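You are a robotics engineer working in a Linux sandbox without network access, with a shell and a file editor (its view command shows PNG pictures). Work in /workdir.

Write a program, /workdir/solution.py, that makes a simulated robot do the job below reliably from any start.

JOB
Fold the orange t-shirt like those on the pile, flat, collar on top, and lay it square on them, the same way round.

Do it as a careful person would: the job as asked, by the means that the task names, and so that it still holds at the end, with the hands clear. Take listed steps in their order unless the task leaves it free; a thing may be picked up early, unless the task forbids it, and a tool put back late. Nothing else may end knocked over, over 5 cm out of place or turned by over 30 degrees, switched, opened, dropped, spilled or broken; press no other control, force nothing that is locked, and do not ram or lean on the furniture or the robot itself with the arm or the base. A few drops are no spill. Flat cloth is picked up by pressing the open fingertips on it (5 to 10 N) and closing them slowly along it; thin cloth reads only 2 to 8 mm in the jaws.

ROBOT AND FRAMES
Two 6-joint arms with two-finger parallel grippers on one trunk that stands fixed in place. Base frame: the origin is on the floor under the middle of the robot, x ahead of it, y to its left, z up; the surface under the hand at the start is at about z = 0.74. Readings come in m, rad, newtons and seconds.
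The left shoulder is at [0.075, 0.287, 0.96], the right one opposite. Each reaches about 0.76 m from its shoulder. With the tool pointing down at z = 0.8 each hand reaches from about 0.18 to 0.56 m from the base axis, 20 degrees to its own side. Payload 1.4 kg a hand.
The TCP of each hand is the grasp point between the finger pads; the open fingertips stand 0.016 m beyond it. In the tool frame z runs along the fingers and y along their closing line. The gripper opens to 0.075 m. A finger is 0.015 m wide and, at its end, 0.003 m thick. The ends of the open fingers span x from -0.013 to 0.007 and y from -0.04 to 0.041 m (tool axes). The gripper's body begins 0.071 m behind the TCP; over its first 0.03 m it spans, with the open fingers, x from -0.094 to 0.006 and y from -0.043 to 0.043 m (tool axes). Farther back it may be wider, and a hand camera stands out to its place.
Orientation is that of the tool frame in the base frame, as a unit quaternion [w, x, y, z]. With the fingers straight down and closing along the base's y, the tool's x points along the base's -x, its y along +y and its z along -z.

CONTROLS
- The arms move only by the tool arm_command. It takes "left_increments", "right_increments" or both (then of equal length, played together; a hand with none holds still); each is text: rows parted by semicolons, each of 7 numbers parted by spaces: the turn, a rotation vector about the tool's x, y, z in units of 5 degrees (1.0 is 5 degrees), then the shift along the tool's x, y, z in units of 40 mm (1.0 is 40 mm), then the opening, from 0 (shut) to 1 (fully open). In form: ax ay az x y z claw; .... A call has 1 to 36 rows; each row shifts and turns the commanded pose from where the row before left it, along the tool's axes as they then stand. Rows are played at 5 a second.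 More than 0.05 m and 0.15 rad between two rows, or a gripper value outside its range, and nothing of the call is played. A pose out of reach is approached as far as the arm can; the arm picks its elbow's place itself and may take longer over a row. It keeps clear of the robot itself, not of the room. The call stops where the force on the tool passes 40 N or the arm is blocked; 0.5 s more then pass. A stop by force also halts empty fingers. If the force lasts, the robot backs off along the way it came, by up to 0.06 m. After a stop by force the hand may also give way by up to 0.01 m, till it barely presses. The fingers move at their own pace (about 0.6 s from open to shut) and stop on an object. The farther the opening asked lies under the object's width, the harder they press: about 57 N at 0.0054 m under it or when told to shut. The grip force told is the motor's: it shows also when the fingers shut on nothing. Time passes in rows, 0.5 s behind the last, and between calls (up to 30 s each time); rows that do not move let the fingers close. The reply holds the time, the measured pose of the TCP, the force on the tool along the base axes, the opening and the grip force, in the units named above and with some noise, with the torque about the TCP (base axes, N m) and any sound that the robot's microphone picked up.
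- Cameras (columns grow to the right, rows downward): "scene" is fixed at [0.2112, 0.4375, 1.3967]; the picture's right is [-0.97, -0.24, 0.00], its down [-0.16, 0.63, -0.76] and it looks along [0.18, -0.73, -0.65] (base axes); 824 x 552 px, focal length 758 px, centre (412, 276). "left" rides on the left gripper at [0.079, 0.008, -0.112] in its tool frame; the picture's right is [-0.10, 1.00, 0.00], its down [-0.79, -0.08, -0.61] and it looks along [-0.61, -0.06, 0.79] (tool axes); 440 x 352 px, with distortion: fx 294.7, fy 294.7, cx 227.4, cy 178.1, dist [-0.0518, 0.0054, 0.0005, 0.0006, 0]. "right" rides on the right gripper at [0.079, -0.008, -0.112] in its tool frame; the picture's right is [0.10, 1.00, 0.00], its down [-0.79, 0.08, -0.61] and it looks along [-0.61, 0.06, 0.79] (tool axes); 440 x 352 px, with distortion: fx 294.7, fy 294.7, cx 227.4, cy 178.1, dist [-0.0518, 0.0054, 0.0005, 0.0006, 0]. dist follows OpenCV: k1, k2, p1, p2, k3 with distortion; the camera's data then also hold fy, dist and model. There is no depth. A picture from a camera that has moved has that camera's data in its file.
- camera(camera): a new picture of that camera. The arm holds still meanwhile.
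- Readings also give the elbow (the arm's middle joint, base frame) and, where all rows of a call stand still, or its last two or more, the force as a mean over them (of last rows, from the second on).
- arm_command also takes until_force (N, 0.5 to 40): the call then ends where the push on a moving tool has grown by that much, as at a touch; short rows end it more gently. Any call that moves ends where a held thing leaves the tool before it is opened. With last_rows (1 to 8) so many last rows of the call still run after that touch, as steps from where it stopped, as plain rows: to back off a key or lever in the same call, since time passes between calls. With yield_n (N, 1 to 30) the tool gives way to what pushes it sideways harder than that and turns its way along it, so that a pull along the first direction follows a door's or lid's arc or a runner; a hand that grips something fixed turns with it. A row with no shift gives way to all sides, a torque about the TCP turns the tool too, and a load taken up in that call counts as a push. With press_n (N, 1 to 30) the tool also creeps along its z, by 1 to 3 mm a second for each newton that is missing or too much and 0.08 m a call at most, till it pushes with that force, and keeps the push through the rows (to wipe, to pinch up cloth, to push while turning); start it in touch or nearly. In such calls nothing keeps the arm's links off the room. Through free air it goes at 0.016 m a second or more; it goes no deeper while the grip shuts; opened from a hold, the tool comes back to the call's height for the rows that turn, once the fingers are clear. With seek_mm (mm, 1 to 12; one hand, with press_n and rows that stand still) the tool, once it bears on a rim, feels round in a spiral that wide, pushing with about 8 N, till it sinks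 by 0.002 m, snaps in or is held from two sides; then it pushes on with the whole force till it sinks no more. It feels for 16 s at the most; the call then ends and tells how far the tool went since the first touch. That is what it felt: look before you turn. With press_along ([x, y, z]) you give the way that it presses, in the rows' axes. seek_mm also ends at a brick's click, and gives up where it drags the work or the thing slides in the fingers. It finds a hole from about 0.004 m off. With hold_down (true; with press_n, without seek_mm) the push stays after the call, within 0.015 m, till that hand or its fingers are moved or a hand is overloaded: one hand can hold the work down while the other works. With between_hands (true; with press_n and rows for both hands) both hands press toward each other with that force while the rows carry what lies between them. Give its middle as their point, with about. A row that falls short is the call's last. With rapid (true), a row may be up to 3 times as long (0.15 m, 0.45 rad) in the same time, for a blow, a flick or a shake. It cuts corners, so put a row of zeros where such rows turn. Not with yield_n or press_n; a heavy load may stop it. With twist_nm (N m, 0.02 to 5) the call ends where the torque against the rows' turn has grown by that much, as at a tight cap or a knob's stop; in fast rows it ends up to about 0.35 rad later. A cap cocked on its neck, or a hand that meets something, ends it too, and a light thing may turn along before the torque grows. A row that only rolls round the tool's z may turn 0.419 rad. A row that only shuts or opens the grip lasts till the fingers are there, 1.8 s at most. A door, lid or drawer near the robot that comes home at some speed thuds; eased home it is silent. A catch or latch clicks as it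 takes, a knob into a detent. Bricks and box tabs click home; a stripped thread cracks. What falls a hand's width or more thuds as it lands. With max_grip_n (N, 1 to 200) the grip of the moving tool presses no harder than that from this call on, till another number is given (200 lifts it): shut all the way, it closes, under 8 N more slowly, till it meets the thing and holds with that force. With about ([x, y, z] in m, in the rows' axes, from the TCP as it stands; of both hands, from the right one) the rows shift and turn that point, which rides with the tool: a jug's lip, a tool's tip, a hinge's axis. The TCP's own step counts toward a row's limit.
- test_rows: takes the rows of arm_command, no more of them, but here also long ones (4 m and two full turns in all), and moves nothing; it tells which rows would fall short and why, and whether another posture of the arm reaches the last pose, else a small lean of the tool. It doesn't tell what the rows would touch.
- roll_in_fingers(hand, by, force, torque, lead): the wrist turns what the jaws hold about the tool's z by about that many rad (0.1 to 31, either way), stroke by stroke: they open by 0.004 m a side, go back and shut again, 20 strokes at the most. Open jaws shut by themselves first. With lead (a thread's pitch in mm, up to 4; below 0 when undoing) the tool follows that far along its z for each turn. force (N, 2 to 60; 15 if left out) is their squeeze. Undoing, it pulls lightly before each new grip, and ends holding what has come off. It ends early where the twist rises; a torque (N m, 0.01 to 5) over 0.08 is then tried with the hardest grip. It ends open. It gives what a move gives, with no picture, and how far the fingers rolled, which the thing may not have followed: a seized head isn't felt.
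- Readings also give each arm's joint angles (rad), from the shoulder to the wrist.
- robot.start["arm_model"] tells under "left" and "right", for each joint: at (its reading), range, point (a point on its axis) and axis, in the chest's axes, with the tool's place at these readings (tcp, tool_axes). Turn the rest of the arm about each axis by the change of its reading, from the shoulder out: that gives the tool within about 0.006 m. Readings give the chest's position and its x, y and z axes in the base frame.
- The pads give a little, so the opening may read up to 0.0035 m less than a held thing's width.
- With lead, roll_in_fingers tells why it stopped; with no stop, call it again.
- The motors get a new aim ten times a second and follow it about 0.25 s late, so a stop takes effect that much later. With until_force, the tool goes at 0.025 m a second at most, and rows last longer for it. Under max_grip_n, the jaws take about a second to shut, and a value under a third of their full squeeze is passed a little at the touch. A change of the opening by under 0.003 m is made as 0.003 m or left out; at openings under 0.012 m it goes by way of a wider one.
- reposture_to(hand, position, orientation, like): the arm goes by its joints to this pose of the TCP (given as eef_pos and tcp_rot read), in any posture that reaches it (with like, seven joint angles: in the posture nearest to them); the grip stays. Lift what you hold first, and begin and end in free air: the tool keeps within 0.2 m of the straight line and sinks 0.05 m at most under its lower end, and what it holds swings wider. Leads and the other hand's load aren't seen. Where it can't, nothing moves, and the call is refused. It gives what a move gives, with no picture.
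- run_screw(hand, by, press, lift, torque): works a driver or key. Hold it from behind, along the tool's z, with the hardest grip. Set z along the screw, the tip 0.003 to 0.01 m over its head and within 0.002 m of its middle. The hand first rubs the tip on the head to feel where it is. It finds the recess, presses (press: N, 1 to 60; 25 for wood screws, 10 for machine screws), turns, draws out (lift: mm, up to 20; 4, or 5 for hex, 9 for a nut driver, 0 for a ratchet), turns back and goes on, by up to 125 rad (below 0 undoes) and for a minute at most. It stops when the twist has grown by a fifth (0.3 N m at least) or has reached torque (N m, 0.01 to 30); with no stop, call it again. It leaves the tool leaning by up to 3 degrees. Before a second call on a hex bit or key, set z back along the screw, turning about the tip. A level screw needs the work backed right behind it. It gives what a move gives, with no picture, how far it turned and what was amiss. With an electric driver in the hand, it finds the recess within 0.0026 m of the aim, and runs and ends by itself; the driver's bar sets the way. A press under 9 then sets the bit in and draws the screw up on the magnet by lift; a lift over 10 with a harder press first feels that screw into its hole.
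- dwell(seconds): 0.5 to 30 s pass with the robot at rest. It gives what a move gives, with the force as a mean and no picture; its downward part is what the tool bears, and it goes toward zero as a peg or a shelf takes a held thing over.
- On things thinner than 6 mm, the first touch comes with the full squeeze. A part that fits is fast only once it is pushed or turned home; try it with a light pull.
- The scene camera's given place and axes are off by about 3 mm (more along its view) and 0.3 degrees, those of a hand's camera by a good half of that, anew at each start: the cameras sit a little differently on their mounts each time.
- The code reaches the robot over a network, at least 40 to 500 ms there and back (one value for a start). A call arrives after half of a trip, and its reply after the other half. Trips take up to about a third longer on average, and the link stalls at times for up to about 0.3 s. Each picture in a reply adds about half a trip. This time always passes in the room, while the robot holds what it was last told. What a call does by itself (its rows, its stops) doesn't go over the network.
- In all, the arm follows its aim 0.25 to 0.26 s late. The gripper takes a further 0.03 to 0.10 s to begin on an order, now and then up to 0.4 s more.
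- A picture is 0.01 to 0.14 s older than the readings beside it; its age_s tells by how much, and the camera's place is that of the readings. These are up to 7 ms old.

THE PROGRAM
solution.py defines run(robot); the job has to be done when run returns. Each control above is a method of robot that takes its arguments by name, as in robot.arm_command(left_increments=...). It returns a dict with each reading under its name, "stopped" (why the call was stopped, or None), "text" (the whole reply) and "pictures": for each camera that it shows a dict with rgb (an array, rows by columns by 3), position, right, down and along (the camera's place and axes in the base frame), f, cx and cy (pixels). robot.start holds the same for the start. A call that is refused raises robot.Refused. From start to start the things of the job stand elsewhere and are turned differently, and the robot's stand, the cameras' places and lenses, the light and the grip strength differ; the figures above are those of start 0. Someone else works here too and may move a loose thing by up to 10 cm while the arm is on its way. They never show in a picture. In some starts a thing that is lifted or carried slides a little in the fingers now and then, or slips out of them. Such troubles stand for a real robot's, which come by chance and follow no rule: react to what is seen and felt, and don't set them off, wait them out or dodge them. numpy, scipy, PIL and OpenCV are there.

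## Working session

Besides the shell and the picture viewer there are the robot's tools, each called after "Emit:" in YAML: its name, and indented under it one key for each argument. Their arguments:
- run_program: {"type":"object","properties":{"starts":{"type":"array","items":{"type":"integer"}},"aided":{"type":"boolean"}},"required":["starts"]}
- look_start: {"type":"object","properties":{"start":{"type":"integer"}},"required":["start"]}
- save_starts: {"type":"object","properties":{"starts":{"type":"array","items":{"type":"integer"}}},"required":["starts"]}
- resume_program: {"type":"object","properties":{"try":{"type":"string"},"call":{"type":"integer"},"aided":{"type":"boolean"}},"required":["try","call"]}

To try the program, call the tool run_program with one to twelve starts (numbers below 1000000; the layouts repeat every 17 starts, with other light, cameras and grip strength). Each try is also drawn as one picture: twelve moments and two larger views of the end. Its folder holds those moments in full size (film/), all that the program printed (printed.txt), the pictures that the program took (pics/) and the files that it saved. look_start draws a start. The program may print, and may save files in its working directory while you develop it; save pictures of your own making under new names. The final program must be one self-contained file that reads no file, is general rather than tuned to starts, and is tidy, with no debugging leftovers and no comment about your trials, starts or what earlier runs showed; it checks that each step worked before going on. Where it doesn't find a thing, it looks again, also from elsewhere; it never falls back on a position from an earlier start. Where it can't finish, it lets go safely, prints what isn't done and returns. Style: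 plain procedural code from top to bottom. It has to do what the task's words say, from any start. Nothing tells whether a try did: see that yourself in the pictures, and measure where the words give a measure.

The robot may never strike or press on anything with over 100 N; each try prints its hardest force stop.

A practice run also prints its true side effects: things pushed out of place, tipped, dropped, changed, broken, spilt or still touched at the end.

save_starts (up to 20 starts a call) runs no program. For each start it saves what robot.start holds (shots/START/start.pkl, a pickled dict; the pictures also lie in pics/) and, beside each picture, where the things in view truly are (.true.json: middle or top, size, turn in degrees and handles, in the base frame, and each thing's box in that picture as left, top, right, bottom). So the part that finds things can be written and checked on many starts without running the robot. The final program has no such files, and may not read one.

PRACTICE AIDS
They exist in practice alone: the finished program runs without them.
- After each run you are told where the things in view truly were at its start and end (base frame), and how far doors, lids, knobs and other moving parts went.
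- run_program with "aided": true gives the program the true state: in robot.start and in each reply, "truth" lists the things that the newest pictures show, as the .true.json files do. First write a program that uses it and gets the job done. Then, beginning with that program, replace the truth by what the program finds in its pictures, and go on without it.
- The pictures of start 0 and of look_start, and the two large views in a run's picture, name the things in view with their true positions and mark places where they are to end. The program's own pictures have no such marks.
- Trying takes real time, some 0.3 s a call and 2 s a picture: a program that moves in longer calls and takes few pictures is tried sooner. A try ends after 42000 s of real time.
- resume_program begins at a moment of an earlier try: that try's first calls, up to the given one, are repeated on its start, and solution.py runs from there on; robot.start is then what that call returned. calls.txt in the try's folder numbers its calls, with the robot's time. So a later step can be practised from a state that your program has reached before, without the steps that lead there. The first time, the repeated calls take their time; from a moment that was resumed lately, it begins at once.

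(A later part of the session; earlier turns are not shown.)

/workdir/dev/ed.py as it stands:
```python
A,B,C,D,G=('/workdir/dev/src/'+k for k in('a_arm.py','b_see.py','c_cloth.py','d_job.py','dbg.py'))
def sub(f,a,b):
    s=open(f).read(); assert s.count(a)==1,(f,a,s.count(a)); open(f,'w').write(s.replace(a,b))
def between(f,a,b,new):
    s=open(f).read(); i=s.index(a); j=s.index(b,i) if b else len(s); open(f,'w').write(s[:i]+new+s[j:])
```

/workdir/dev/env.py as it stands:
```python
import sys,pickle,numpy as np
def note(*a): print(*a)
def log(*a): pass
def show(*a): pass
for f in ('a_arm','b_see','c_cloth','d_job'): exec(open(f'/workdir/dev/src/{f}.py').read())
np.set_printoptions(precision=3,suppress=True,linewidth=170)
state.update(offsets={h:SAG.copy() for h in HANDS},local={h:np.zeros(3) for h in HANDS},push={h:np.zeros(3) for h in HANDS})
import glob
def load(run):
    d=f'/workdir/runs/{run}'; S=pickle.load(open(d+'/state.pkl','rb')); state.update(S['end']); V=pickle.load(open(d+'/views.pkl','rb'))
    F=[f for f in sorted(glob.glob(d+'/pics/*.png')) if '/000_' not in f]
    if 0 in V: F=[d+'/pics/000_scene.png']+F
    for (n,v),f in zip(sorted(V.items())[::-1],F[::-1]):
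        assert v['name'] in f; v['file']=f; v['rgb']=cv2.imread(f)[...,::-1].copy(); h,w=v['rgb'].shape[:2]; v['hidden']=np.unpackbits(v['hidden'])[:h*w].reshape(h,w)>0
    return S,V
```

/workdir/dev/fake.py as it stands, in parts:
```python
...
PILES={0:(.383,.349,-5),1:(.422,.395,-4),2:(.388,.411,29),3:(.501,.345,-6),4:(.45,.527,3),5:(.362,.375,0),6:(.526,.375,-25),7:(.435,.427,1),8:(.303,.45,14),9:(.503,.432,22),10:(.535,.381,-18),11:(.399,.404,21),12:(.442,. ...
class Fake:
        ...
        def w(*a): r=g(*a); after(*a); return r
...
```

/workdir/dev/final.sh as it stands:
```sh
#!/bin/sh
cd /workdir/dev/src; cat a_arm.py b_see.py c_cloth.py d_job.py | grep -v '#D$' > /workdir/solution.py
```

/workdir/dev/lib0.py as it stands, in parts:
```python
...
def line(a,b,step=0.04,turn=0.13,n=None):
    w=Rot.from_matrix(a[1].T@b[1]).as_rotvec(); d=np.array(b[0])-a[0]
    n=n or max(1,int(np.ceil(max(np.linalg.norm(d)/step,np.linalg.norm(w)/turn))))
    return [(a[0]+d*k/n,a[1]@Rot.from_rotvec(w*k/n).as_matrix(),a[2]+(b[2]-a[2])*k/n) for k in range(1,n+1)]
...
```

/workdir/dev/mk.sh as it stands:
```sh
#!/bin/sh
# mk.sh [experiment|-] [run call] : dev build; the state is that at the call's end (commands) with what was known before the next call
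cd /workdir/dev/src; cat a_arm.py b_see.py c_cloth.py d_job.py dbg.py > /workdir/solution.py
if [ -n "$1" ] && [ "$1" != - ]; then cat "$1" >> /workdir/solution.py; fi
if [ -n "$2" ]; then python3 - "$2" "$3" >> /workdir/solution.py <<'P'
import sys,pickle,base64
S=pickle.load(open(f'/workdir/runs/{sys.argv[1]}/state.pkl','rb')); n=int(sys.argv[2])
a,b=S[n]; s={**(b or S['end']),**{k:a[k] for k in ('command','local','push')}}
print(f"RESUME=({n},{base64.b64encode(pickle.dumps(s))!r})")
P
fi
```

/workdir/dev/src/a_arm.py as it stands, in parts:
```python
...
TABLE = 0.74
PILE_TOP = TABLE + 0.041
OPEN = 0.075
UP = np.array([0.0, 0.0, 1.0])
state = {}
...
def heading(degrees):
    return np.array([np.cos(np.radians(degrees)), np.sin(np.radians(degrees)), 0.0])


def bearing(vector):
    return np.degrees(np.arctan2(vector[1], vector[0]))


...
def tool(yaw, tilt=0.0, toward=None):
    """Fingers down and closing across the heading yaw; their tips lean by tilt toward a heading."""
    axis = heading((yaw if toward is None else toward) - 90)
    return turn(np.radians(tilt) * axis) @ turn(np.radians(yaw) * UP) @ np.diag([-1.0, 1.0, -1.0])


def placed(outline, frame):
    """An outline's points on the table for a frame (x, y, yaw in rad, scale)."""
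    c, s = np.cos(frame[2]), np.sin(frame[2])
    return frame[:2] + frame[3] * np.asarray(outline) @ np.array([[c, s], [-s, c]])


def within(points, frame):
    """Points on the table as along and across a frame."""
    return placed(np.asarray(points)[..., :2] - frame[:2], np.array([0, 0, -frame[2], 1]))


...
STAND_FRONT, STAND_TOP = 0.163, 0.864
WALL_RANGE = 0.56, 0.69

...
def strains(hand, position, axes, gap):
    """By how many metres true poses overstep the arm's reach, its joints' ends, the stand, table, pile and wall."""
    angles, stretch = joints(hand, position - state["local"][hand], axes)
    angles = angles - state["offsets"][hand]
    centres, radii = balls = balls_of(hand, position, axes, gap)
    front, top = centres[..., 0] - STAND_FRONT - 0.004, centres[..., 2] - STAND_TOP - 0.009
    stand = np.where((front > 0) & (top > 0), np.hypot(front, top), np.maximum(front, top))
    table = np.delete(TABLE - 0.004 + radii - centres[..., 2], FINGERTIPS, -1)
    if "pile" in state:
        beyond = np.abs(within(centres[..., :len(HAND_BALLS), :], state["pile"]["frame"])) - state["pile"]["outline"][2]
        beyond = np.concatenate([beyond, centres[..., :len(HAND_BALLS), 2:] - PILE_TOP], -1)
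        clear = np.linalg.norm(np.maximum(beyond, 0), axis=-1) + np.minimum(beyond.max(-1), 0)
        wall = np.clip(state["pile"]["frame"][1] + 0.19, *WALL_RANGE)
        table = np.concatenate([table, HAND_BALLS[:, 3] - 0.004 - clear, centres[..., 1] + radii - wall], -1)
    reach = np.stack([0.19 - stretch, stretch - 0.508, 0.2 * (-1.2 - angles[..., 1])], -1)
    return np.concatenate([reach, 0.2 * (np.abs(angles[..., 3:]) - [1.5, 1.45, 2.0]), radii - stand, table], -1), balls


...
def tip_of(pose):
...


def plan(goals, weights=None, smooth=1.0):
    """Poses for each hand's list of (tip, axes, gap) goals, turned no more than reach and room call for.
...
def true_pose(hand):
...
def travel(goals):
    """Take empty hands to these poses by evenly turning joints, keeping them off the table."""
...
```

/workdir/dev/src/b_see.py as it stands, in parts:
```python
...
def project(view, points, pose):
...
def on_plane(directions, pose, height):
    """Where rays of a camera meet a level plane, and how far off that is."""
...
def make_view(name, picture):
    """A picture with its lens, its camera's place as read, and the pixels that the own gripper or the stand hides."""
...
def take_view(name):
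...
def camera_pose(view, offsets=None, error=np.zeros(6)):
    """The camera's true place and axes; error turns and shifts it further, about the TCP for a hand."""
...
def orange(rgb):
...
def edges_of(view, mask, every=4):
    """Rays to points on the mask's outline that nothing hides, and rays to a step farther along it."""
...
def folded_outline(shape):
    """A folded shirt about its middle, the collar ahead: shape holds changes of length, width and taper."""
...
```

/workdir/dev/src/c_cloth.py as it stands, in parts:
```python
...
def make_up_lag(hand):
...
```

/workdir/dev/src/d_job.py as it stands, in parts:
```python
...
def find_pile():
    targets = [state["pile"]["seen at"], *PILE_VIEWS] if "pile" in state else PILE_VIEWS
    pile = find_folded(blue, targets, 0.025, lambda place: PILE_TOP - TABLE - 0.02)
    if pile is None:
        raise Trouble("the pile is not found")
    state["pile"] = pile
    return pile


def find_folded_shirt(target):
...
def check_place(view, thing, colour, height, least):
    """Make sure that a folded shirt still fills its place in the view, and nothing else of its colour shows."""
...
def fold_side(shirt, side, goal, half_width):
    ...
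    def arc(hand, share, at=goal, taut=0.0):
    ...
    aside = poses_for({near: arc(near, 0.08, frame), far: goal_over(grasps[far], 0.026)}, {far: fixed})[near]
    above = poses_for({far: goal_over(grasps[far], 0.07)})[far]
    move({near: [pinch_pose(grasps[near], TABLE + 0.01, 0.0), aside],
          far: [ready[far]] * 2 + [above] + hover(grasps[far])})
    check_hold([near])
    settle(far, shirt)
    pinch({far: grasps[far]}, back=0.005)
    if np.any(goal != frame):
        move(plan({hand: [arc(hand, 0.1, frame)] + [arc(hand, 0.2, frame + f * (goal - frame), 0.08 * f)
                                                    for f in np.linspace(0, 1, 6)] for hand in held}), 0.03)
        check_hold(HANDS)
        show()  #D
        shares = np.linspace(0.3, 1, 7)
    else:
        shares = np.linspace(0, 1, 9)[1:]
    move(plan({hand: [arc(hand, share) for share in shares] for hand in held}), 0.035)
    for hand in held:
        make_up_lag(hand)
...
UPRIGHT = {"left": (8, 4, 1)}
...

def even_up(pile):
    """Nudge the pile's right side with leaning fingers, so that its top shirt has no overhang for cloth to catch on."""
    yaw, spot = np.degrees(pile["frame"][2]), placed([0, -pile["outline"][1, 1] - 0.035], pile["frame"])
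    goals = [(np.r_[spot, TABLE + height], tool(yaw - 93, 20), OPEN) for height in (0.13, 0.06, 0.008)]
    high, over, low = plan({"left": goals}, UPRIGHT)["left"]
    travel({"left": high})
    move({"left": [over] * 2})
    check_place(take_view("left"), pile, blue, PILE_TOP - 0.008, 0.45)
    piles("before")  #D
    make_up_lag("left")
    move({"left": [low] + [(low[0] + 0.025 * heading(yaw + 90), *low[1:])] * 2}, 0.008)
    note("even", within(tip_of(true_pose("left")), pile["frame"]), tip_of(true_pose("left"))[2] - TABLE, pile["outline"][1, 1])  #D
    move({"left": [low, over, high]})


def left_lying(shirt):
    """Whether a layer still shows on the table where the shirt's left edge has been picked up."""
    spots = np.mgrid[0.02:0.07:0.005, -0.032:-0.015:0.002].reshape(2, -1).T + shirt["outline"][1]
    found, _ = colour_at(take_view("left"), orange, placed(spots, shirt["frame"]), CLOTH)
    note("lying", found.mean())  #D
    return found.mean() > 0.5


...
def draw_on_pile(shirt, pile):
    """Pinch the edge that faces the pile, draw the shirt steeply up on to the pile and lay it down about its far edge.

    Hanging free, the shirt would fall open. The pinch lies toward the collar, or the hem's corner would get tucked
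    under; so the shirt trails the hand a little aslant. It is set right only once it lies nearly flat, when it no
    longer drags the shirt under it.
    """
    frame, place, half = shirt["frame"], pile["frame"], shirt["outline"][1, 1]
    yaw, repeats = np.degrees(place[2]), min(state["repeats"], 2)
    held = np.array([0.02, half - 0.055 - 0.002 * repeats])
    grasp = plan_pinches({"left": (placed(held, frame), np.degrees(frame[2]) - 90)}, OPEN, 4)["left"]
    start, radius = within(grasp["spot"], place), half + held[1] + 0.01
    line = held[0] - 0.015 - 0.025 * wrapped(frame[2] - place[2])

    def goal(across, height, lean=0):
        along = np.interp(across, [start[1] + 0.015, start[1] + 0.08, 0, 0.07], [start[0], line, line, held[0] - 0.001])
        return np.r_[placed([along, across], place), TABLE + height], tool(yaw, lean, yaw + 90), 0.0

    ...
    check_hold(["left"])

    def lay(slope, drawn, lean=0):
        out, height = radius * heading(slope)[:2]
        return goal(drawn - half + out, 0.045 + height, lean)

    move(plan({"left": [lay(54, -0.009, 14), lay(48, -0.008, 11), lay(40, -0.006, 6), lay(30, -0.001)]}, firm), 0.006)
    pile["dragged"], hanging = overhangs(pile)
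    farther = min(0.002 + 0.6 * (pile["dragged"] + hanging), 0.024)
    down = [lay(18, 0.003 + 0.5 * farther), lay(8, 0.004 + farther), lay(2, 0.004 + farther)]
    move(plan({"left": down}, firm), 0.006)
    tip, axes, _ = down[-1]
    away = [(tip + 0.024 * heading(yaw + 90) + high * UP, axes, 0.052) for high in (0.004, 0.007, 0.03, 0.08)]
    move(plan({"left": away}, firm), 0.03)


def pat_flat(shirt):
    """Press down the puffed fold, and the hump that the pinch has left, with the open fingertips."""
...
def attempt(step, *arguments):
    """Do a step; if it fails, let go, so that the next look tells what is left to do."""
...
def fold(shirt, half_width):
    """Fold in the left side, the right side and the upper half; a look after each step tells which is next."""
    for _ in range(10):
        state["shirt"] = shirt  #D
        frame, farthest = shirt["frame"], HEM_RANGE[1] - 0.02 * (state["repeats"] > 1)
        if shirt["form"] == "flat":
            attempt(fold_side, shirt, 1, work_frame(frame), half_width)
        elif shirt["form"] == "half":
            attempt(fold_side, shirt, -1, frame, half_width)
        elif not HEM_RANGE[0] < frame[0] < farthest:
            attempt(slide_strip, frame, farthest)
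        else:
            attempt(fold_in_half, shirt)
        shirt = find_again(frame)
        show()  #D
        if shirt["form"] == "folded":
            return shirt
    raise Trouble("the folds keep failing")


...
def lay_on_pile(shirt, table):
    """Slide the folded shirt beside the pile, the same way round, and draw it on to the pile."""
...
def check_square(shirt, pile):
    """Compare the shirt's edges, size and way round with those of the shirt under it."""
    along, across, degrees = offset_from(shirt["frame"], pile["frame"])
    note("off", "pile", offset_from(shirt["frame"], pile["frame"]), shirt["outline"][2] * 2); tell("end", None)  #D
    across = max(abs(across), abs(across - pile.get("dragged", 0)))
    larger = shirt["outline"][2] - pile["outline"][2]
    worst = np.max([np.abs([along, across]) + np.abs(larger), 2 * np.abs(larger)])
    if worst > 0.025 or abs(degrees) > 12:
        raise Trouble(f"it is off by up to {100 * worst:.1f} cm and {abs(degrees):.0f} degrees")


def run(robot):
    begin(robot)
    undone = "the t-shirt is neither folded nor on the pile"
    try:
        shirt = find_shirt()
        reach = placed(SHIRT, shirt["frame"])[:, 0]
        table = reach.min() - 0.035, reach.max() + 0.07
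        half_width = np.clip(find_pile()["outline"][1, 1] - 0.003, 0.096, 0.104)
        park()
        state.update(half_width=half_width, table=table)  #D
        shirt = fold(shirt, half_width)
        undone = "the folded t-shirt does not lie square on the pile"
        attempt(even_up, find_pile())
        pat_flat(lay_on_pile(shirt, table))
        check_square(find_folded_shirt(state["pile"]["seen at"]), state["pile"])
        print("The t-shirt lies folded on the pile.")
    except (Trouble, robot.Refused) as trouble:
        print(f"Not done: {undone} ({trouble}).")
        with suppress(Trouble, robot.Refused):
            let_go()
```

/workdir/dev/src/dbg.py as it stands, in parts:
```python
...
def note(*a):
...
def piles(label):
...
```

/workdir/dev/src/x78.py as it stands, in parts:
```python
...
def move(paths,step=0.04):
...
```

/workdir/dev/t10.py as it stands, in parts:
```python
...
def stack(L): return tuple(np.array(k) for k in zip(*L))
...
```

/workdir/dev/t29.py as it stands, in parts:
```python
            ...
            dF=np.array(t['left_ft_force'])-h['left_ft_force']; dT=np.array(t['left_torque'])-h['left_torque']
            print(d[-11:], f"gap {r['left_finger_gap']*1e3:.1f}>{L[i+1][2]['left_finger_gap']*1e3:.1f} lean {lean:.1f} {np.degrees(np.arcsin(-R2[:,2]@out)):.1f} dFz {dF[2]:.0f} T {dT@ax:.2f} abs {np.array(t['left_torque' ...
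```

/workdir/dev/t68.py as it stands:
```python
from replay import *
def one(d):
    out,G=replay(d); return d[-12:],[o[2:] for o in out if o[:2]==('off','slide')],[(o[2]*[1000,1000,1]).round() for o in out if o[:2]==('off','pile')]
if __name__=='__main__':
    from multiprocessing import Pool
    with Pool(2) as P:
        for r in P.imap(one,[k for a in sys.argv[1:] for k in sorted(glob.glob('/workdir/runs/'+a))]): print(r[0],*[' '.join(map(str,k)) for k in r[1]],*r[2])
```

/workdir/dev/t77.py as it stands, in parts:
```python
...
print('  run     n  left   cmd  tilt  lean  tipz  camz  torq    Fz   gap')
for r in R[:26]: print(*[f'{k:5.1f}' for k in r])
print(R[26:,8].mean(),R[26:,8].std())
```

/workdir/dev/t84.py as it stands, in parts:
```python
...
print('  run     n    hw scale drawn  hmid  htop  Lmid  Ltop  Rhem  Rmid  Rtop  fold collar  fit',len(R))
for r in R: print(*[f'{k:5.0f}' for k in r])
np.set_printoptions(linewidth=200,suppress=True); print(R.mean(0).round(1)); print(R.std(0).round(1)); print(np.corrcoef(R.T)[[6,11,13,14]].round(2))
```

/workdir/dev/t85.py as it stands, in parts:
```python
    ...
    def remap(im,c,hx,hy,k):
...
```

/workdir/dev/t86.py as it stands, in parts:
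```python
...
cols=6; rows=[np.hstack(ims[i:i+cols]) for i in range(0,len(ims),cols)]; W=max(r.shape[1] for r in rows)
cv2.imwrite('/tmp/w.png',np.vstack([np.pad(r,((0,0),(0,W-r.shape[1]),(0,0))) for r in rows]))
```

```bash
cd /workdir/dev; cat > t87.py <<'E'
# cuffs' true places in the strip, before the draw and at the end
from env import *
R=[]
for d in [k for a in sys.argv[1:] for k in sorted(glob.glob('/workdir/runs/'+a))]:
    try: L=pickle.load(open(d+'/log.pkl','rb')); S=pickle.load(open(d+'/state.pkl','rb'))
    except Exception: continue
    T=[(n,tag,o) for n,tag,r,_ in L for o in r.get('truth',[]) if 'own_corners' in o]
    dr=[n for n,tag,r,_ in L if tag.startswith('pinch<draw')]; hf=[n for n,tag,r,_ in L if 'fold_in_half' in tag]
    if not dr or not hf or not T or not any('pat_flat' in k[1] for k in L): continue
    n0=dr[-1]; sh=S[n0][0]['shirt']; st=S[hf[0]][0]['shirt']; pl=S[n0][0]['pile']
    a=[o for n,_,o in T if n<hf[0]][-1]; b=[o for n,_,o in T if n<n0-1][-1]; e=T[-1][2]
    cs=within(np.array(a['own_corners']),st['frame'])[2:]; cb=within(np.array(b['own_corners']),sh['frame'])[2:]; C=within(np.array(e['corners']),pl['frame']); ce=within(np.array(e['own_corners']),pl['frame'])[2:]-C.mean(0)
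    B=within(np.array(b['corners']),sh['frame']); fb=np.sort(B[np.argsort(B[:,0])[2:],1]); nb=within(np.array(b['neck']),sh['frame'])[1]
    fr=np.sort(C[np.argsort(C[:,0])[2:],1]); nk=within(np.array(e['neck']),pl['frame'])[1]
    R.append(np.r_[int(d.split('/')[-1][:3]),int(d.split('start')[1]),1e3*np.r_[st['outline'][1:3,1].mean(),-st['outline'][-3:-1,1].mean(),cs.ravel(),cb.ravel(),fb-nb,ce.ravel(),fr-nk,np.ptp(fr)]])
R=np.array(R); R=R[np.argsort(R[:,-1])]; np.save('/tmp/R.npy',R)
print(*[f'{k:>4}' for k in 'run n L R s1a s1x s2a s2x b1a b1x b2a b2x bR bL e1a e1x e2a e2x eR eL wid'.split()])
for r in R: print(*[f'{k:4.0f}' for k in r])
print(*[f'{k:4.0f}' for k in R.mean(0)]); print(*[f'{k:4.0f}' for k in R.std(0)]); print(*[f'{k*100:4.0f}' for k in np.corrcoef(R.T)[-1]])
E
python3 t87.py '089*' '090*' '112*' '125*'
```

```text
 run    n    L    R  s1a  s1x  s2a  s2x  b1a  b1x  b2a  b2x   bR   bL  e1a  e1x  e2a  e2x   eR   eL  wid
 125  200   88   92  384  -61  369   77   46   55  -11  -44  -78   96   47   63   -6  -37  -87   73  161
  90  149   87   93  387  -43  375   60   29   46  -17  -20  -65  102   34   37   -9  -27  -80   92  171
 125  204   95   97  404  -55  380   62   21   37  -40  -20  -72   85   22   50  -30  -13 -100   72  171
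  90  142   91   92  389  -51  364   66   34   50  -37  -25  -93   88   36   48  -39  -25  -94   81  175
 112  191   92   94  379  -33  376   48   15   32  -21  -15  -88   89   12   33  -23  -14  -95   83  178
 125  206   94   96  394  -49  380   61   29   46  -19  -23  -92   90   35   54  -12  -22  -94   86  181
  89  133   99   98  397  -57  381   63   30   49  -16  -38  -57  109   44   47   10  -38  -93   89  182
 125  201   96   97  397  -52  374   43   34   51  -37  -13  -88  103   51   51  -25  -11 -100   86  185
 112  195   91   93  387  -80  373   68   41   49  -17  -30  -81  103   44   64  -14  -21  -93   92  186
  90  147   96  100  403  -60  370   62    6   19  -14  -26 -102  108   26   -1   -2  -15 -105   82  187
 112  193   94   95  383  -52  374   70   30   33  -21  -27  -73   96   36   33  -19  -26  -93   96  188
 125  211   95   98  386  -65  379   63   26   49  -18  -34  -60  109   25   62   -5  -27  -92   96  188
 125  202   95  102  396  -64  390   50   36   31  -17  -19  -56  109   42   29   -8   -5  -90  102  192
  89  126   98   99  393  -59  380   62   43   40  -19  -25  -72  104   31   46  -18  -24  -90  102  192
  89  134   95  100  396  -64  390   47   38   29  -16  -26  -83   92   33   53  -10  -14  -92  101  193
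 112  185   85   96  384  -75  383   65   22   58    6  -45  -68   99   32   68   15  -37  -86  107  193
 125  198   96   98  397  -51  371   72   48   42  -21  -17  -97  111   48   39  -16  -23 -104   90  194
  90  138   93   97  399  -60  377   61   41   47  -17  -30  -91  104   46   57   -6  -24 -100   94  195
 112  194   95   95  385  -63  379   64   32   41  -25  -16  -94  100   37   58  -17  -11 -106   89  195
 125  199   98   98  393  -60  369   66   34   25  -38  -25  -57  108   61   -3  -14  -24 -100   96  196
  90  145   94   96  397  -65  362   69   40   39  -11  -54 -103   87   47   53    2  -40 -105   91  196
 112  189   96   97  401  -52  375   65   42   53  -19  -24  -83   82   50   60   -5  -23 -120   77  197
  89  135   99  100  408  -50  380   64   34   46  -24  -22  -68  105   43   18  -15  -21 -104   94  198
  89  129   95   96  386  -38  353   47    5   26  -55    4  -87   88   22   31  -29    9 -111   88  198
 112  192   94   94  406  -52  375   68   62   39  -14  -38  -57  116   73   45  -10  -32  -95  104  199
 112  186  100  100  396  -39  379   62   29   28  -18  -22  -98  100   30   26  -15  -19 -108   91  199
  90  146   94   98  381  -61  354   50   22   31  -45  -12  -88   88   36   42  -22   -8 -104   97  200
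 112  181   99  100  398  -55  381   58   23   30  -26  -10  -72   97   36    7  -17   -6 -109   94  203
 125  196   97  100  398  -62  359   59   46   31  -24  -29  -68   98   56   45   -7  -18 -108   95  203
  90  143   94   96  392  -62  388   66   33   53  -15  -21  -95   97   38   56   -3  -25 -114   90  204
 125  209   95   97  404  -57  376   61   48   37  -29  -20  -79   92   54   50  -19  -11 -112   93  205
 112  179   98   99  401  -58  368   64   48   38  -37  -18 -106   88   51   48  -26   -9 -120   86  206
  89  136  100  100  400  -54  373   63   39   18  -15  -16  -90   86   57  -13   -3  -17 -113   95  208
  90  139   97   98  380  -55  352   48   24   24  -36   -8  -90   98   48   13  -22    2 -124   86  210
  90  141   97   99  404  -54  380   59   47   36  -17  -18  -99   99   64   18  -10   -7 -127   83  210
  89  137   98  101  402  -55  376   64   42   31  -27   -4 -101  100   64  -32  -25   -6 -112   99  211
  89  127   97   99  404  -57  380   60   57   34   -2  -28 -101  104   58   46    2  -21 -107  105  212
  90  144   99  100  400  -49  376   59   53   33   -3  -27 -103  101   56   39    8  -30 -115   98  213
  90  148   94   96  390  -72  370   66   30   41  -26  -32  -97   96   55   41  -12  -22 -109  104  213
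  89  128   98  101  400  -57  368   59   61   25  -12  -23 -103  102   63   33    0  -15 -116  100  216
  89  130   99  103  403  -50  375   61  -18   -9  -43   -0  -99  103    2  -35  -26    4 -129   95  224
 125  197   97  100  394  -60  353   41   -5   20  -35    8  -90   89    4    3  -14   12 -118  107  226
  89  131   97  101  396  -60  376   56   38   16  -20  -26  -97  109   74  -16   11  -15 -130   96  226
 112  182   95   99  387  -41  373   53    5   12  -33  -28  -93  111   40  -30   -4   -6 -139   90  229
  89  132   93   99  374  -52  380   53   30   31   22  -21  -95   98   49  -42   30  -19 -131  102  233
 112  183   92   96  363  -50  355   37   16   49   -8  -12  -91   77   28   61    5    7 -138   98  236
 104  166   95   98  393  -56  373   60   32   36  -21  -22  -85   98   42   32  -10  -17 -107   93  200
  15   30    3    3    9    9    9    8   16   13   14   12   15    9   16   29   13   12   14    8   17
 -27  -32   41   57   -6    5  -22  -40  -14  -53   11   34  -44   -1   18  -55   35   50  -87   53  100
```

```bash
cd /workdir/dev; cat > t88.py <<'E'
from env import *
R=[]
for d in [k for a in sys.argv[1:] for k in sorted(glob.glob('/workdir/runs/'+a))]:
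    L=pickle.load(open(d+'/log.pkl','rb')); S,V=load(d.split('/')[-1])
    dr=[k for k in L if k[1].startswith('pinch<draw')]
    if not dr: continue
    n0=dr[0][0]; sh=S[n0][0]['shirt']; v=V[n0-1]
    e=edges_of(v,orange(v['rgb']),1); pts=within(on_plane(e[0],camera_pose(v),TABLE+0.006)[0],sh['frame'])*1000; half=sh['outline'][1,1]*1000
    k=(np.abs(pts[:,0]-20)<25)&(pts[:,1]>60); tips=[]
    for n,tag,r,_ in [L[[q[0] for q in L].index(n0-1)]]+dr[:1]+[q for q in dr if q[2]['left_finger_gap']<0.03][:1]:
        state['reply']=r; state['local']['left']=np.zeros(3); p=true_pose('left'); tips+=[within(tip_of(p),sh['frame'])[1]*1000-p[2]*500-half]
    R.append([int(d.split('start')[1]),np.median(pts[k,1])-half if k.any() else np.nan,np.max(pts[k,1])-half if k.any() else np.nan,*tips,within(tip_of(p),sh['frame'])[0]*1000,p[2]*1000])
print('    n  edge  emax hover  down  shut along  gap')
for r in R: print(*[f'{k:5.0f}' for k in r])
print(*[f'{k:5.1f}' for k in np.nanmean(R,0)]); print(*[f'{k:5.1f}' for k in np.nanstd(R,0)])
E
python3 t88.py '112*' '125*'
```

```text
Traceback (most recent call last):
  File "/workdir/dev/t88.py", line 11, in <module>
    state['reply']=r; state['local']['left']=np.zeros(3); p=true_pose('left'); tips+=[within(tip_of(p),sh['frame'])[1]*1000-p[2]*500-half]
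                                                            ~~~~~~~~~^^^^^^^^
  File "<string>", line 244, in true_pose
  File "<string>", line 235, in read_pose
KeyError: 'left_tcp_rot'
```

```bash
cd /workdir/dev; sed -i 's/index(n0-1)/index(n0-2)/' t88.py; python3 t88.py '112*' '125*'
```

```text
    n  edge  emax hover  down  shut along  gap
  179    -4    -3   -49   -52   -56    22     7
  181    -2    -1   -51   -51   -52    15     9
  182   -11   -10   -52   -53   -51    16     7
  183    -0     3   -49   -52   -53    15     4
  185    -5    -4   -49   -53   -59    21     9
  186    -1    -0   -52   -52   -52    13     8
  189     1     1   -50   -52   -51    15     7
  191     3     3   -51   -54   -52    17     8
  192    -5    -5   -50   -51   -51    13     8
  193    -2    -1   -51   -53   -50    17     6
  194    -8    -8   -51   -53   -53    17     6
  195    -9    -9   -51   -52   -49    13     4
  196    -6    -5   -53   -52   -57    22     8
  197     2     4   -53   -56   -57    15     9
  198     1     1   -52   -56   -58    16     8
  199    -4    -4   -53   -57   -56    14     9
  200     2     3   -52   -55   -54    16    10
  201    -2    -0   -56   -56   -55    16     8
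  202     1     2   -52   -55   -60    19     7
  204    -4    -3   -51   -58   -55    14     7
  206     1     2   -53   -54   -58    15     7
  209    -7    -6   -54   -54   -51    16     8
  211    -7    -5   -50   -54   -56    15     8
194.5  -2.9  -1.9 -51.4 -53.8 -54.1  16.1   7.5
  8.8   3.9   4.1   1.6   1.9   3.1   2.6   1.3
```

```bash
cd /workdir/dev; python3 t68.py '146*'; cat t82.py | head -30
```

```text
146_start213 0.012 hang 0.005 [-3.  5.  2.]
146_start214 0.003 hang 0.009 [-4.  7. -2.]
146_start215 0.01 hang 0.021 [ 8. 20. -2.]
146_start216 0.002 hang 0.01 [-5. -1. -1.]
146_start217 0.004 hang 0.001 [-2.  4. -1.]
146_start218 -0.003 hang -0.004 [-3.  7. -0.]
146_start219 0.02 hang 0.004 [-2.  5.  2.]
146_start220 0.025 hang 0.0 [ 3. 11.  2.]
146_start221 0.002 hang 0.003 [ 0.  3. -2.]
146_start222 0.003 hang -0.004 [1. 7. 0.]
146_start223 0.037 hang -0.01 [ 3. 20.  3.]
146_start224 0.006 hang 0.023 [-0.  4. -3.]
from env import *
import re
for d in sorted(glob.glob('/workdir/runs/*')):
    if int(d.split('/')[-1][:3])<100: continue
    try: L=open(d+'/log.txt').read().split('\n')
    except Exception: continue
    k=[i for i,l in enumerate(L) if l.startswith('TELL s30')]; e=[l for l in L if l.startswith('TELL end')]
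    if not k or not e: continue
    num=lambda l:[float(x) for x in re.findall(r'-?\d+\.?\d*',l)]
    a=num(L[k[0]][9:])[:3]; b=num(e[0])[:3]; l=L[k[0]+1]
    try: pz=num([x for x in L[:k[0]] if 'pinch<draw' in x][-2].split('tip=')[1])[2]; t=num(l.split('tip=')[1])
    except Exception: continue
    print(d.split('/')[-1],int(d.split('start')[1])%17,'s30',a,'more',np.subtract(b,a),'h',round((t[2]-pz)*1e3),'errz',t[5],'Fz',t[8])
```

```bash
cd /workdir/dev; cat > /tmp/e.py <<'E'
from env import *
from fake import PILES
for gap in (OPEN,0.03):
  for d in (0.025,0.045):
    o=[]
    for i,(x,y,a) in PILES.items():
        pile=state['pile']={'frame':np.array([x,y+0.006,np.radians(a),1]),'outline':folded_outline(np.array([-0.003,-0.005,0]))}; half=pile['outline'][1,1]
        goals=[(np.r_[placed([0,half+b],pile['frame']),TABLE+h],tool(a+90,8),gap) for b,h in ((0.032+d,0.13),(0.032+d,0.07),(0.032+d,0.008),(0.035,0.008))]
        try: P=plan({'left':goals},UPRIGHT)['left']; o.append('%d:%.0f/%.0f/%.0f'%(i,np.degrees(np.arccos(-P[2][1][2,2])),np.degrees(np.arccos(-P[3][1][2,2])),bearing(-P[2][1][:,0])-a-90))
        except Trouble: o.append(f'{i}:X')
    print(gap,d,*o)
E
PYTHONPATH=. python3 /tmp/e.py
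```

```text
Traceback (most recent call last):
  File "/tmp/e.py", line 1, in <module>
    from env import *
  File "/workdir/dev/env.py", line 5, in <module>
    for f in ('a_arm','b_see','c_cloth','d_job'): exec(open(f'/workdir/dev/src/{f}.py').read())
                                                  ~~~~^^^^^^^^^^^^^^^^^^^^^^^^^^^^^^^^^^^^^^^^^
  File "<string>", line 9, in <module>
ModuleNotFoundError: No module named 'cv2'
```

```bash
cd /workdir/dev; cp /tmp/e.py t89.py; python3 t89.py
```

```text
0.075 0.025 0:30/20/0 1:37/27/0 2:37/27/1 3:28/18/0 4:X 5:36/26/-0 6:37/28/-1 7:36/26/-0 8:39/29/0 9:38/29/0 10:39/29/-0 11:39/29/0 12:36/26/0 13:35/25/-0 14:32/22/0 15:39/29/0 16:23/16/0
0.075 0.045 0:40/24/0 1:46/28/-0 2:45/28/1 3:38/23/0 4:X 5:46/27/-0 6:46/28/-1 7:46/27/-0 8:47/30/2 9:47/29/2 10:47/29/-1 11:47/29/2 12:46/27/0 13:44/26/-1 14:41/25/-0 15:47/29/2 16:33/21/0
0.03 0.025 0:30/20/0 1:37/27/0 2:37/27/1 3:28/18/0 4:X 5:36/26/-0 6:37/28/-1 7:36/26/-0 8:39/29/0 9:38/29/0 10:39/29/-0 11:39/29/0 12:36/26/0 13:35/25/-0 14:32/22/0 15:39/29/0 16:23/16/0
0.03 0.045 0:40/24/0 1:46/28/-0 2:45/28/1 3:38/23/0 4:X 5:46/27/-0 6:46/28/-1 7:46/27/-0 8:47/30/2 9:47/29/2 10:47/29/-1 11:47/29/2 12:46/27/0 13:44/26/-1 14:41/25/-0 15:47/29/2 16:33/21/0
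```

```bash
cd /workdir/dev; cat > t90.py <<'E'
from env import *
import json
from fake import PILES
ims=[]
for n in (213,215,216,217,220,223):
    f=sorted(glob.glob(f'/workdir/runs/146_start{n}/pics/*left.png'))[-1]; p=json.load(open(f[:-3]+'json')); p['rgb']=cv2.imread(f)[...,::-1].copy(); v=make_view('x',p)
    G=np.stack(np.meshgrid(np.linspace(0.3,-0.7,400),np.linspace(1.1,0.45,260),indexing='ij'),-1)
    pix=project(v,np.concatenate([G,np.full((*G.shape[:2],1),0.0)],-1),v['pose']).astype('f4'); im=cv2.remap(v['rgb'],pix[...,0],pix[...,1],cv2.INTER_CUBIC); im=np.clip(im*1.2,0,255).astype('u1')
    for y in (0.5,0.6,0.7,0.8,0.9): c=int((1.1-y)*400); cv2.line(im,(c,110),(c,130),(0,255,255),1); cv2.putText(im,str(y)[1:],(c-8,105),0,0.4,(0,255,255),1)
    cv2.putText(im,f'{n%17} {PILES[n%17][1]}',(4,14),0,0.5,(255,255,0),1,cv2.LINE_AA); ims.append(im[...,::-1])
cv2.imwrite('/tmp/w.png',np.hstack(ims))
E
python3 t90.py
```

```text
(no output)
```

View /tmp/w.png

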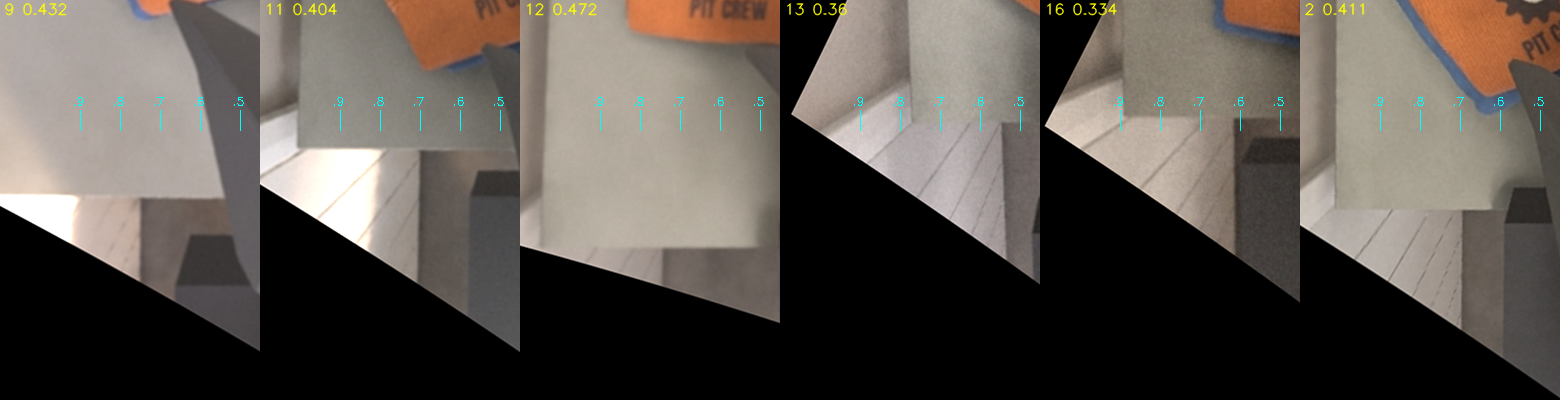

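```bash
cd /workdir/dev; cat > t90.py <<'E'
from env import *
from fake import PILES
ims=[]
for lay in range(17):
    D=[k for k in sorted(glob.glob('/workdir/runs/*')) if k.split('/')[-1][:3] in('112','125') and int(k.split('start')[1])%17==lay]
    if not D: continue
    S,V=load(D[0].split('/')[-1]); v=[v for n,v in sorted(V.items()) if v['name']=='left' and v['pose'][0][2]>1.05 and 'rgb' in v][1]; parts=[]
    for z,x0,x1 in ((0.74,0.35,0.15),(0,0.1,-0.4)):
        G=np.stack(np.meshgrid(np.linspace(x0,x1,int((x0-x1)*300)),np.linspace(0.85,0.5,210),indexing='ij'),-1)
        pix=project(v,np.concatenate([G,np.full((*G.shape[:2],1),z)],-1),camera_pose(v)).astype('f4'); parts.append(np.clip(cv2.remap(v['rgb'],pix[...,0],pix[...,1],cv2.INTER_CUBIC)*1.3,0,255).astype('u1'))
    im=np.vstack(parts)
    for y in (0.15,0.2,0.25,0.3): c=int((0.85-y-PILES[lay][1])*600); cv2.line(im,(c,45),(c,75),(0,255,255),1); cv2.line(im,(c,190),(c,210),(0,255,255),1); cv2.putText(im,str(int(y*100)),(c-8,88),0,0.4,(0,255,255),1)
    cv2.putText(im,f'{lay}',(4,14),0,0.5,(255,255,0),1,cv2.LINE_AA); ims.append(im[...,::-1])
cols=7; rows=[np.hstack(ims[i:i+cols]) for i in range(0,len(ims),cols)]; W=max(r.shape[1] for r in rows)
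cv2.imwrite('/tmp/w.png',np.vstack([np.pad(r,((0,4),(0,W-r.shape[1]),(0,0))) for r in rows]))
E
python3 t90.py
```

```text
(no output)
```

View /tmp/w.png

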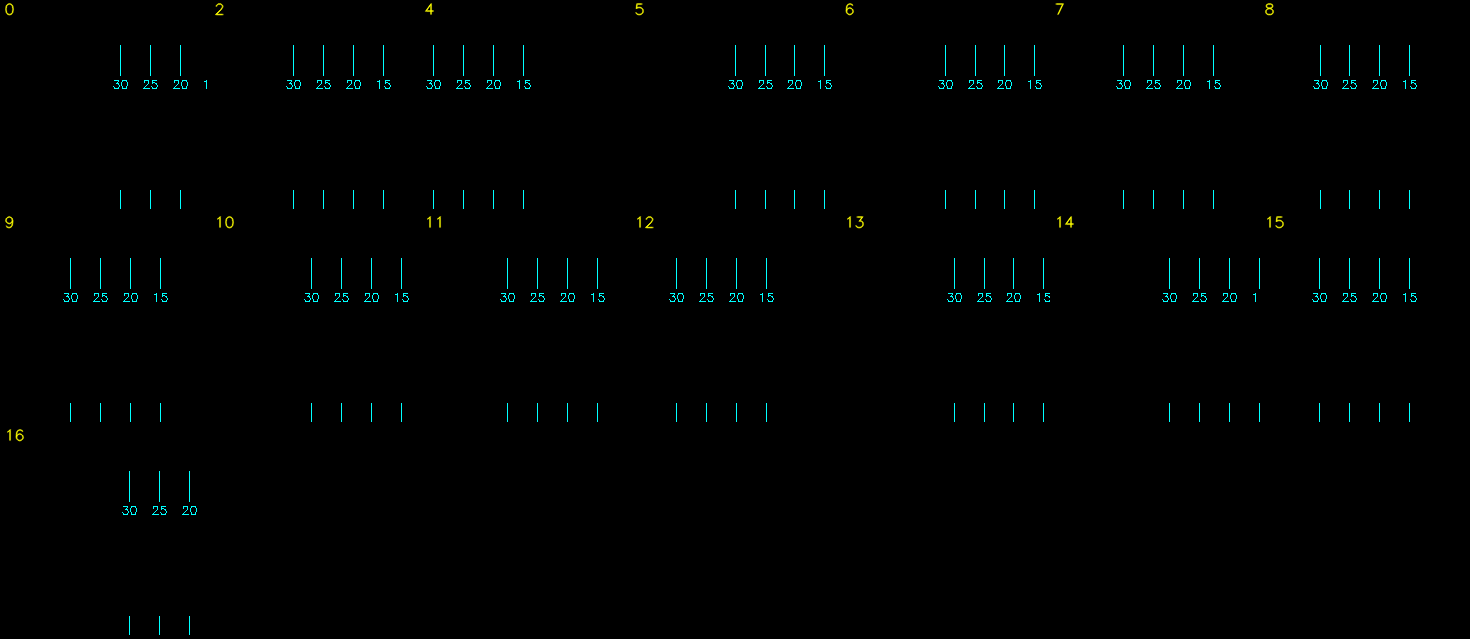

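```bash
cd /workdir/dev; sed -i "s/and 'rgb' in v\]\[1\]/and 'rgb' in v][2]/" t90.py; python3 t90.py
```

```text
(no output)
```

View /tmp/w.png

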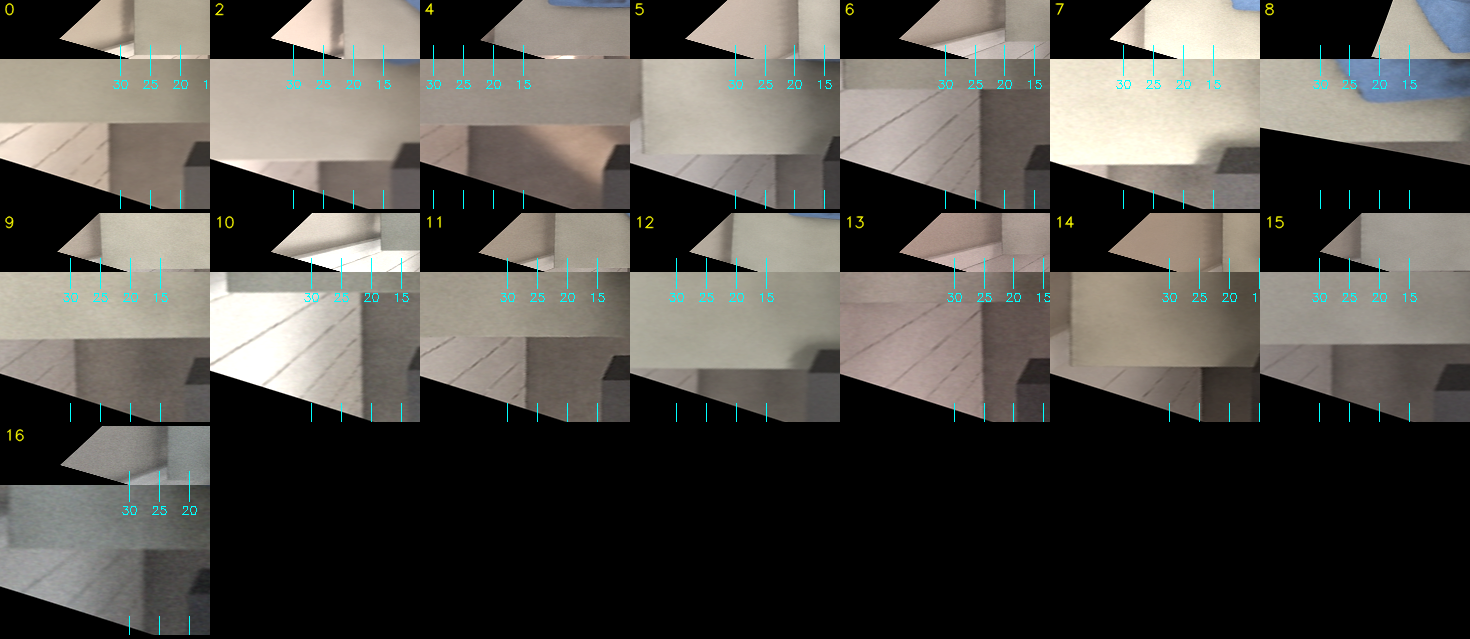

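```bash
cd /workdir/dev; cat > /tmp/e.py <<'E'
from ed import *
sub(A,'WALL_RANGE = 0.56, 0.69','WALL_RANGE = 0.58, 0.74')
sub(A,'state["pile"]["frame"][1] + 0.19,','state["pile"]["frame"][1] + 0.21,')
sub(D,'''        move(plan({hand: [arc(hand, 0.1, frame)] + [arc(hand, 0.2, frame + f * (goal - frame), 0.08 * f)
''','''        taut = {near: 0.08, far: 0.145}
        move(plan({hand: [arc(hand, 0.1, frame)] + [arc(hand, 0.2, frame + f * (goal - frame), f * taut[hand])
''')
sub(D,'''    """Fold in the left side, the right side and the upper half; a look after each step tells which is next."""
''','''    """Fold in the left side, the right side and the upper half; a look after each step tells which is next.

    The right side makes up for most of what the left side lacks in width.
    """
''')
sub(D,'''            attempt(fold_side, shirt, -1, frame, half_width)
''','''            lacking = np.clip(half_width - shirt["outline"][1:3, 1].mean(), -0.015, 0.02)
            attempt(fold_side, shirt, -1, frame, half_width + 0.6 * lacking)
''')
s=open(D).read(); a=s.index('def even_up'); b=s.index('def left_lying')
open(D,'w').write(s[:a]+'''def even_up(pile, side):
    """Nudge a side of the pile with leaning fingers, till its top shirt no longer hangs over there.

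    On the right, cloth would catch on an overhang; on the left, there is one where the top shirt has been dragged.
    """
    yaw, start = np.degrees(pile["frame"][2]), 0.035 + pile["dragged"]

    def goal(beyond, height):
        spot = placed([0, side * (pile["outline"][1, 1] + beyond)], pile["frame"])
        return np.r_[spot, TABLE + height], tool(yaw + 90, 8) if side > 0 else tool(yaw - 93, 20), OPEN

    goals = [goal(start, height) for height in (0.13, 0.06, 0.008)] + [goal(0.035, 0.008)]
    high, over, low, close = plan({"left": goals}, UPRIGHT)["left"]
    travel({"left": high})
    move({"left": [over] * 2})
    check_place(take_view("left"), pile, orange if side > 0 else blue, PILE_TOP - 0.008, 0.3 if side > 0 else 0.45)
    piles("before")  #D
    make_up_lag("left")
    move({"left": [low] + [(close[0] + 0.025 * heading(yaw - 90 * side), *close[1:])] * 2}, 0.008)
    note("even", within(tip_of(true_pose("left")), pile["frame"]), tip_of(true_pose("left"))[2] - TABLE, pile["outline"][1, 1])  #D
    if side > 0: take_view("left"); piles("pushed")  #D
    move({"left": [low, over, high]})


'''+s[b:])
sub(D,'''    state["pile"] = pile
    return pile
''','''    state["pile"] = pile | {"dragged": 0.0}
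    return state["pile"]
''')
sub(D,'half - 0.055 - 0.002 * repeats]','half - 0.064 + 0.004 * repeats]')
sub(D,'''    farther = min(0.002 + 0.6 * (pile["dragged"] + hanging), 0.024)
''','''    farther = min(0.002 + 0.6 * min(hanging, 0.03) + max(0.6 * pile["dragged"], pile["dragged"] - 0.007), 0.05)
''')
sub(D,'(tip + 0.024 * heading(yaw + 90) + high * UP, axes, 0.052)','(tip + 0.028 * heading(yaw + 90) + high * UP, axes, 0.06)')
sub(D,'''    across = max(abs(across), abs(across - pile.get("dragged", 0)))
''','''    across = max(abs(across), abs(across - pile["dragged"]))
''')
sub(D,'''    move({"left": [low, over, high]})
''','''    move({"left": [low, over, high]})
    pile["dragged"] = 0.0
''')
sub(D,'''        attempt(even_up, find_pile())
        pat_flat(lay_on_pile(shirt, table))
''','''        attempt(even_up, find_pile(), -1)
        shirt = lay_on_pile(shirt, table)
        if state["pile"]["dragged"] > 0.018:
            attempt(even_up, state["pile"], 1)
            shirt = find_folded_shirt(state["pile"]["seen at"])
        pat_flat(shirt)
''')
E
PYTHONPATH=.:$PYTHONPATH python3 /tmp/e.py; ./final.sh; sed -n '60,80p' fake.py; time python3 fake.py 2>&1 | tail -20
```

```text
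    except Exception:
        if not quiet: raise
    print(i,f.form,f"t={f.r['t']:.0f}",{k:v for k,v in f.worst.items() if v[0]>0.003})
if __name__=='__main__':
    L=[int(a) for a in sys.argv[1:]] or range(17)
    for i in L: dry(i,len(L)>1)
0 folded t=240 {}
1 folded t=235 {}
2 folded t=235 {}
3 folded t=237 {'r1': (0.004, 0)}
4 folded t=255 {'r1': (0.005, 0)}
5 folded t=242 {}
6 folded t=235 {'r5': (0.009, 0)}
7 folded t=231 {}
8 folded t=233 {}
9 folded t=247 {}
10 folded t=254 {'r1': (0.004, 0)}
11 folded t=237 {}
12 folded t=234 {}
13 folded t=237 {'r1': (0.004, 0), 'r5': (0.011, 0)}
14 folded t=236 {}
15 folded t=242 {'r1': (0.004, 0)}
16 folded t=236 {}
real	2m10.765s
user	2m18.119s
sys	0m2.303s
```

```bash
cd /workdir/dev; cat > /tmp/e.py <<'E'
from ed import *
sub(D,'''    yaw, start = np.degrees(pile["frame"][2]), 0.035 + pile["dragged"]

    def goal(beyond, height):
        spot = placed([0, side * (pile["outline"][1, 1] + beyond)], pile["frame"])
        return np.r_[spot, TABLE + height], tool(yaw + 90, 8) if side > 0 else tool(yaw - 93, 20), OPEN

    goals = [goal(start, height) for height in (0.13, 0.06, 0.008)] + [goal(0.035, 0.008)]
''','''    yaw, start = np.degrees(pile["frame"][2]), 0.035 + pile["dragged"]
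    axes, lowest = (tool(yaw + 90, 8), 0.018) if side > 0 else (tool(yaw - 93, 20), 0.008)

    def goal(beyond, height):
        return np.r_[placed([0, side * (pile["outline"][1, 1] + beyond)], pile["frame"]), TABLE + height], axes, OPEN

    goals = [goal(start, height) for height in (0.13, 0.06, lowest)] + [goal(0.035, lowest)]
''')
E
PYTHONPATH=.:$PYTHONPATH python3 /tmp/e.py; ./mk.sh; cat >> ../solution.py <<'E'
_o=overhangs
def overhangs(p): _o(p); return 0.04,0.005
E
python3 fake.py 0 4 8 10 13 15 2>&1 | tail; ./mk.sh; python3 fake.py 3 | tail -5
```

```text
0 folded t=261 {}
4 folded t=274 {'r1': (0.005, 20), 'wall': (0.058, 122)}
8 folded t=252 {}
10 folded t=273 {'r1': (0.004, 42)}
13 folded t=256 {'r1': (0.004, 42), 'r5': (0.011, 81)}
15 folded t=261 {'r1': (0.004, 20)}
[104] off slide 0.004 hang -0.046
[120] off pile [ 0.    -0.005 -0.661] [0.235 0.209]
The t-shirt lies folded on the pile.
3 folded t=237 {'r1': (0.004, 42)}
```

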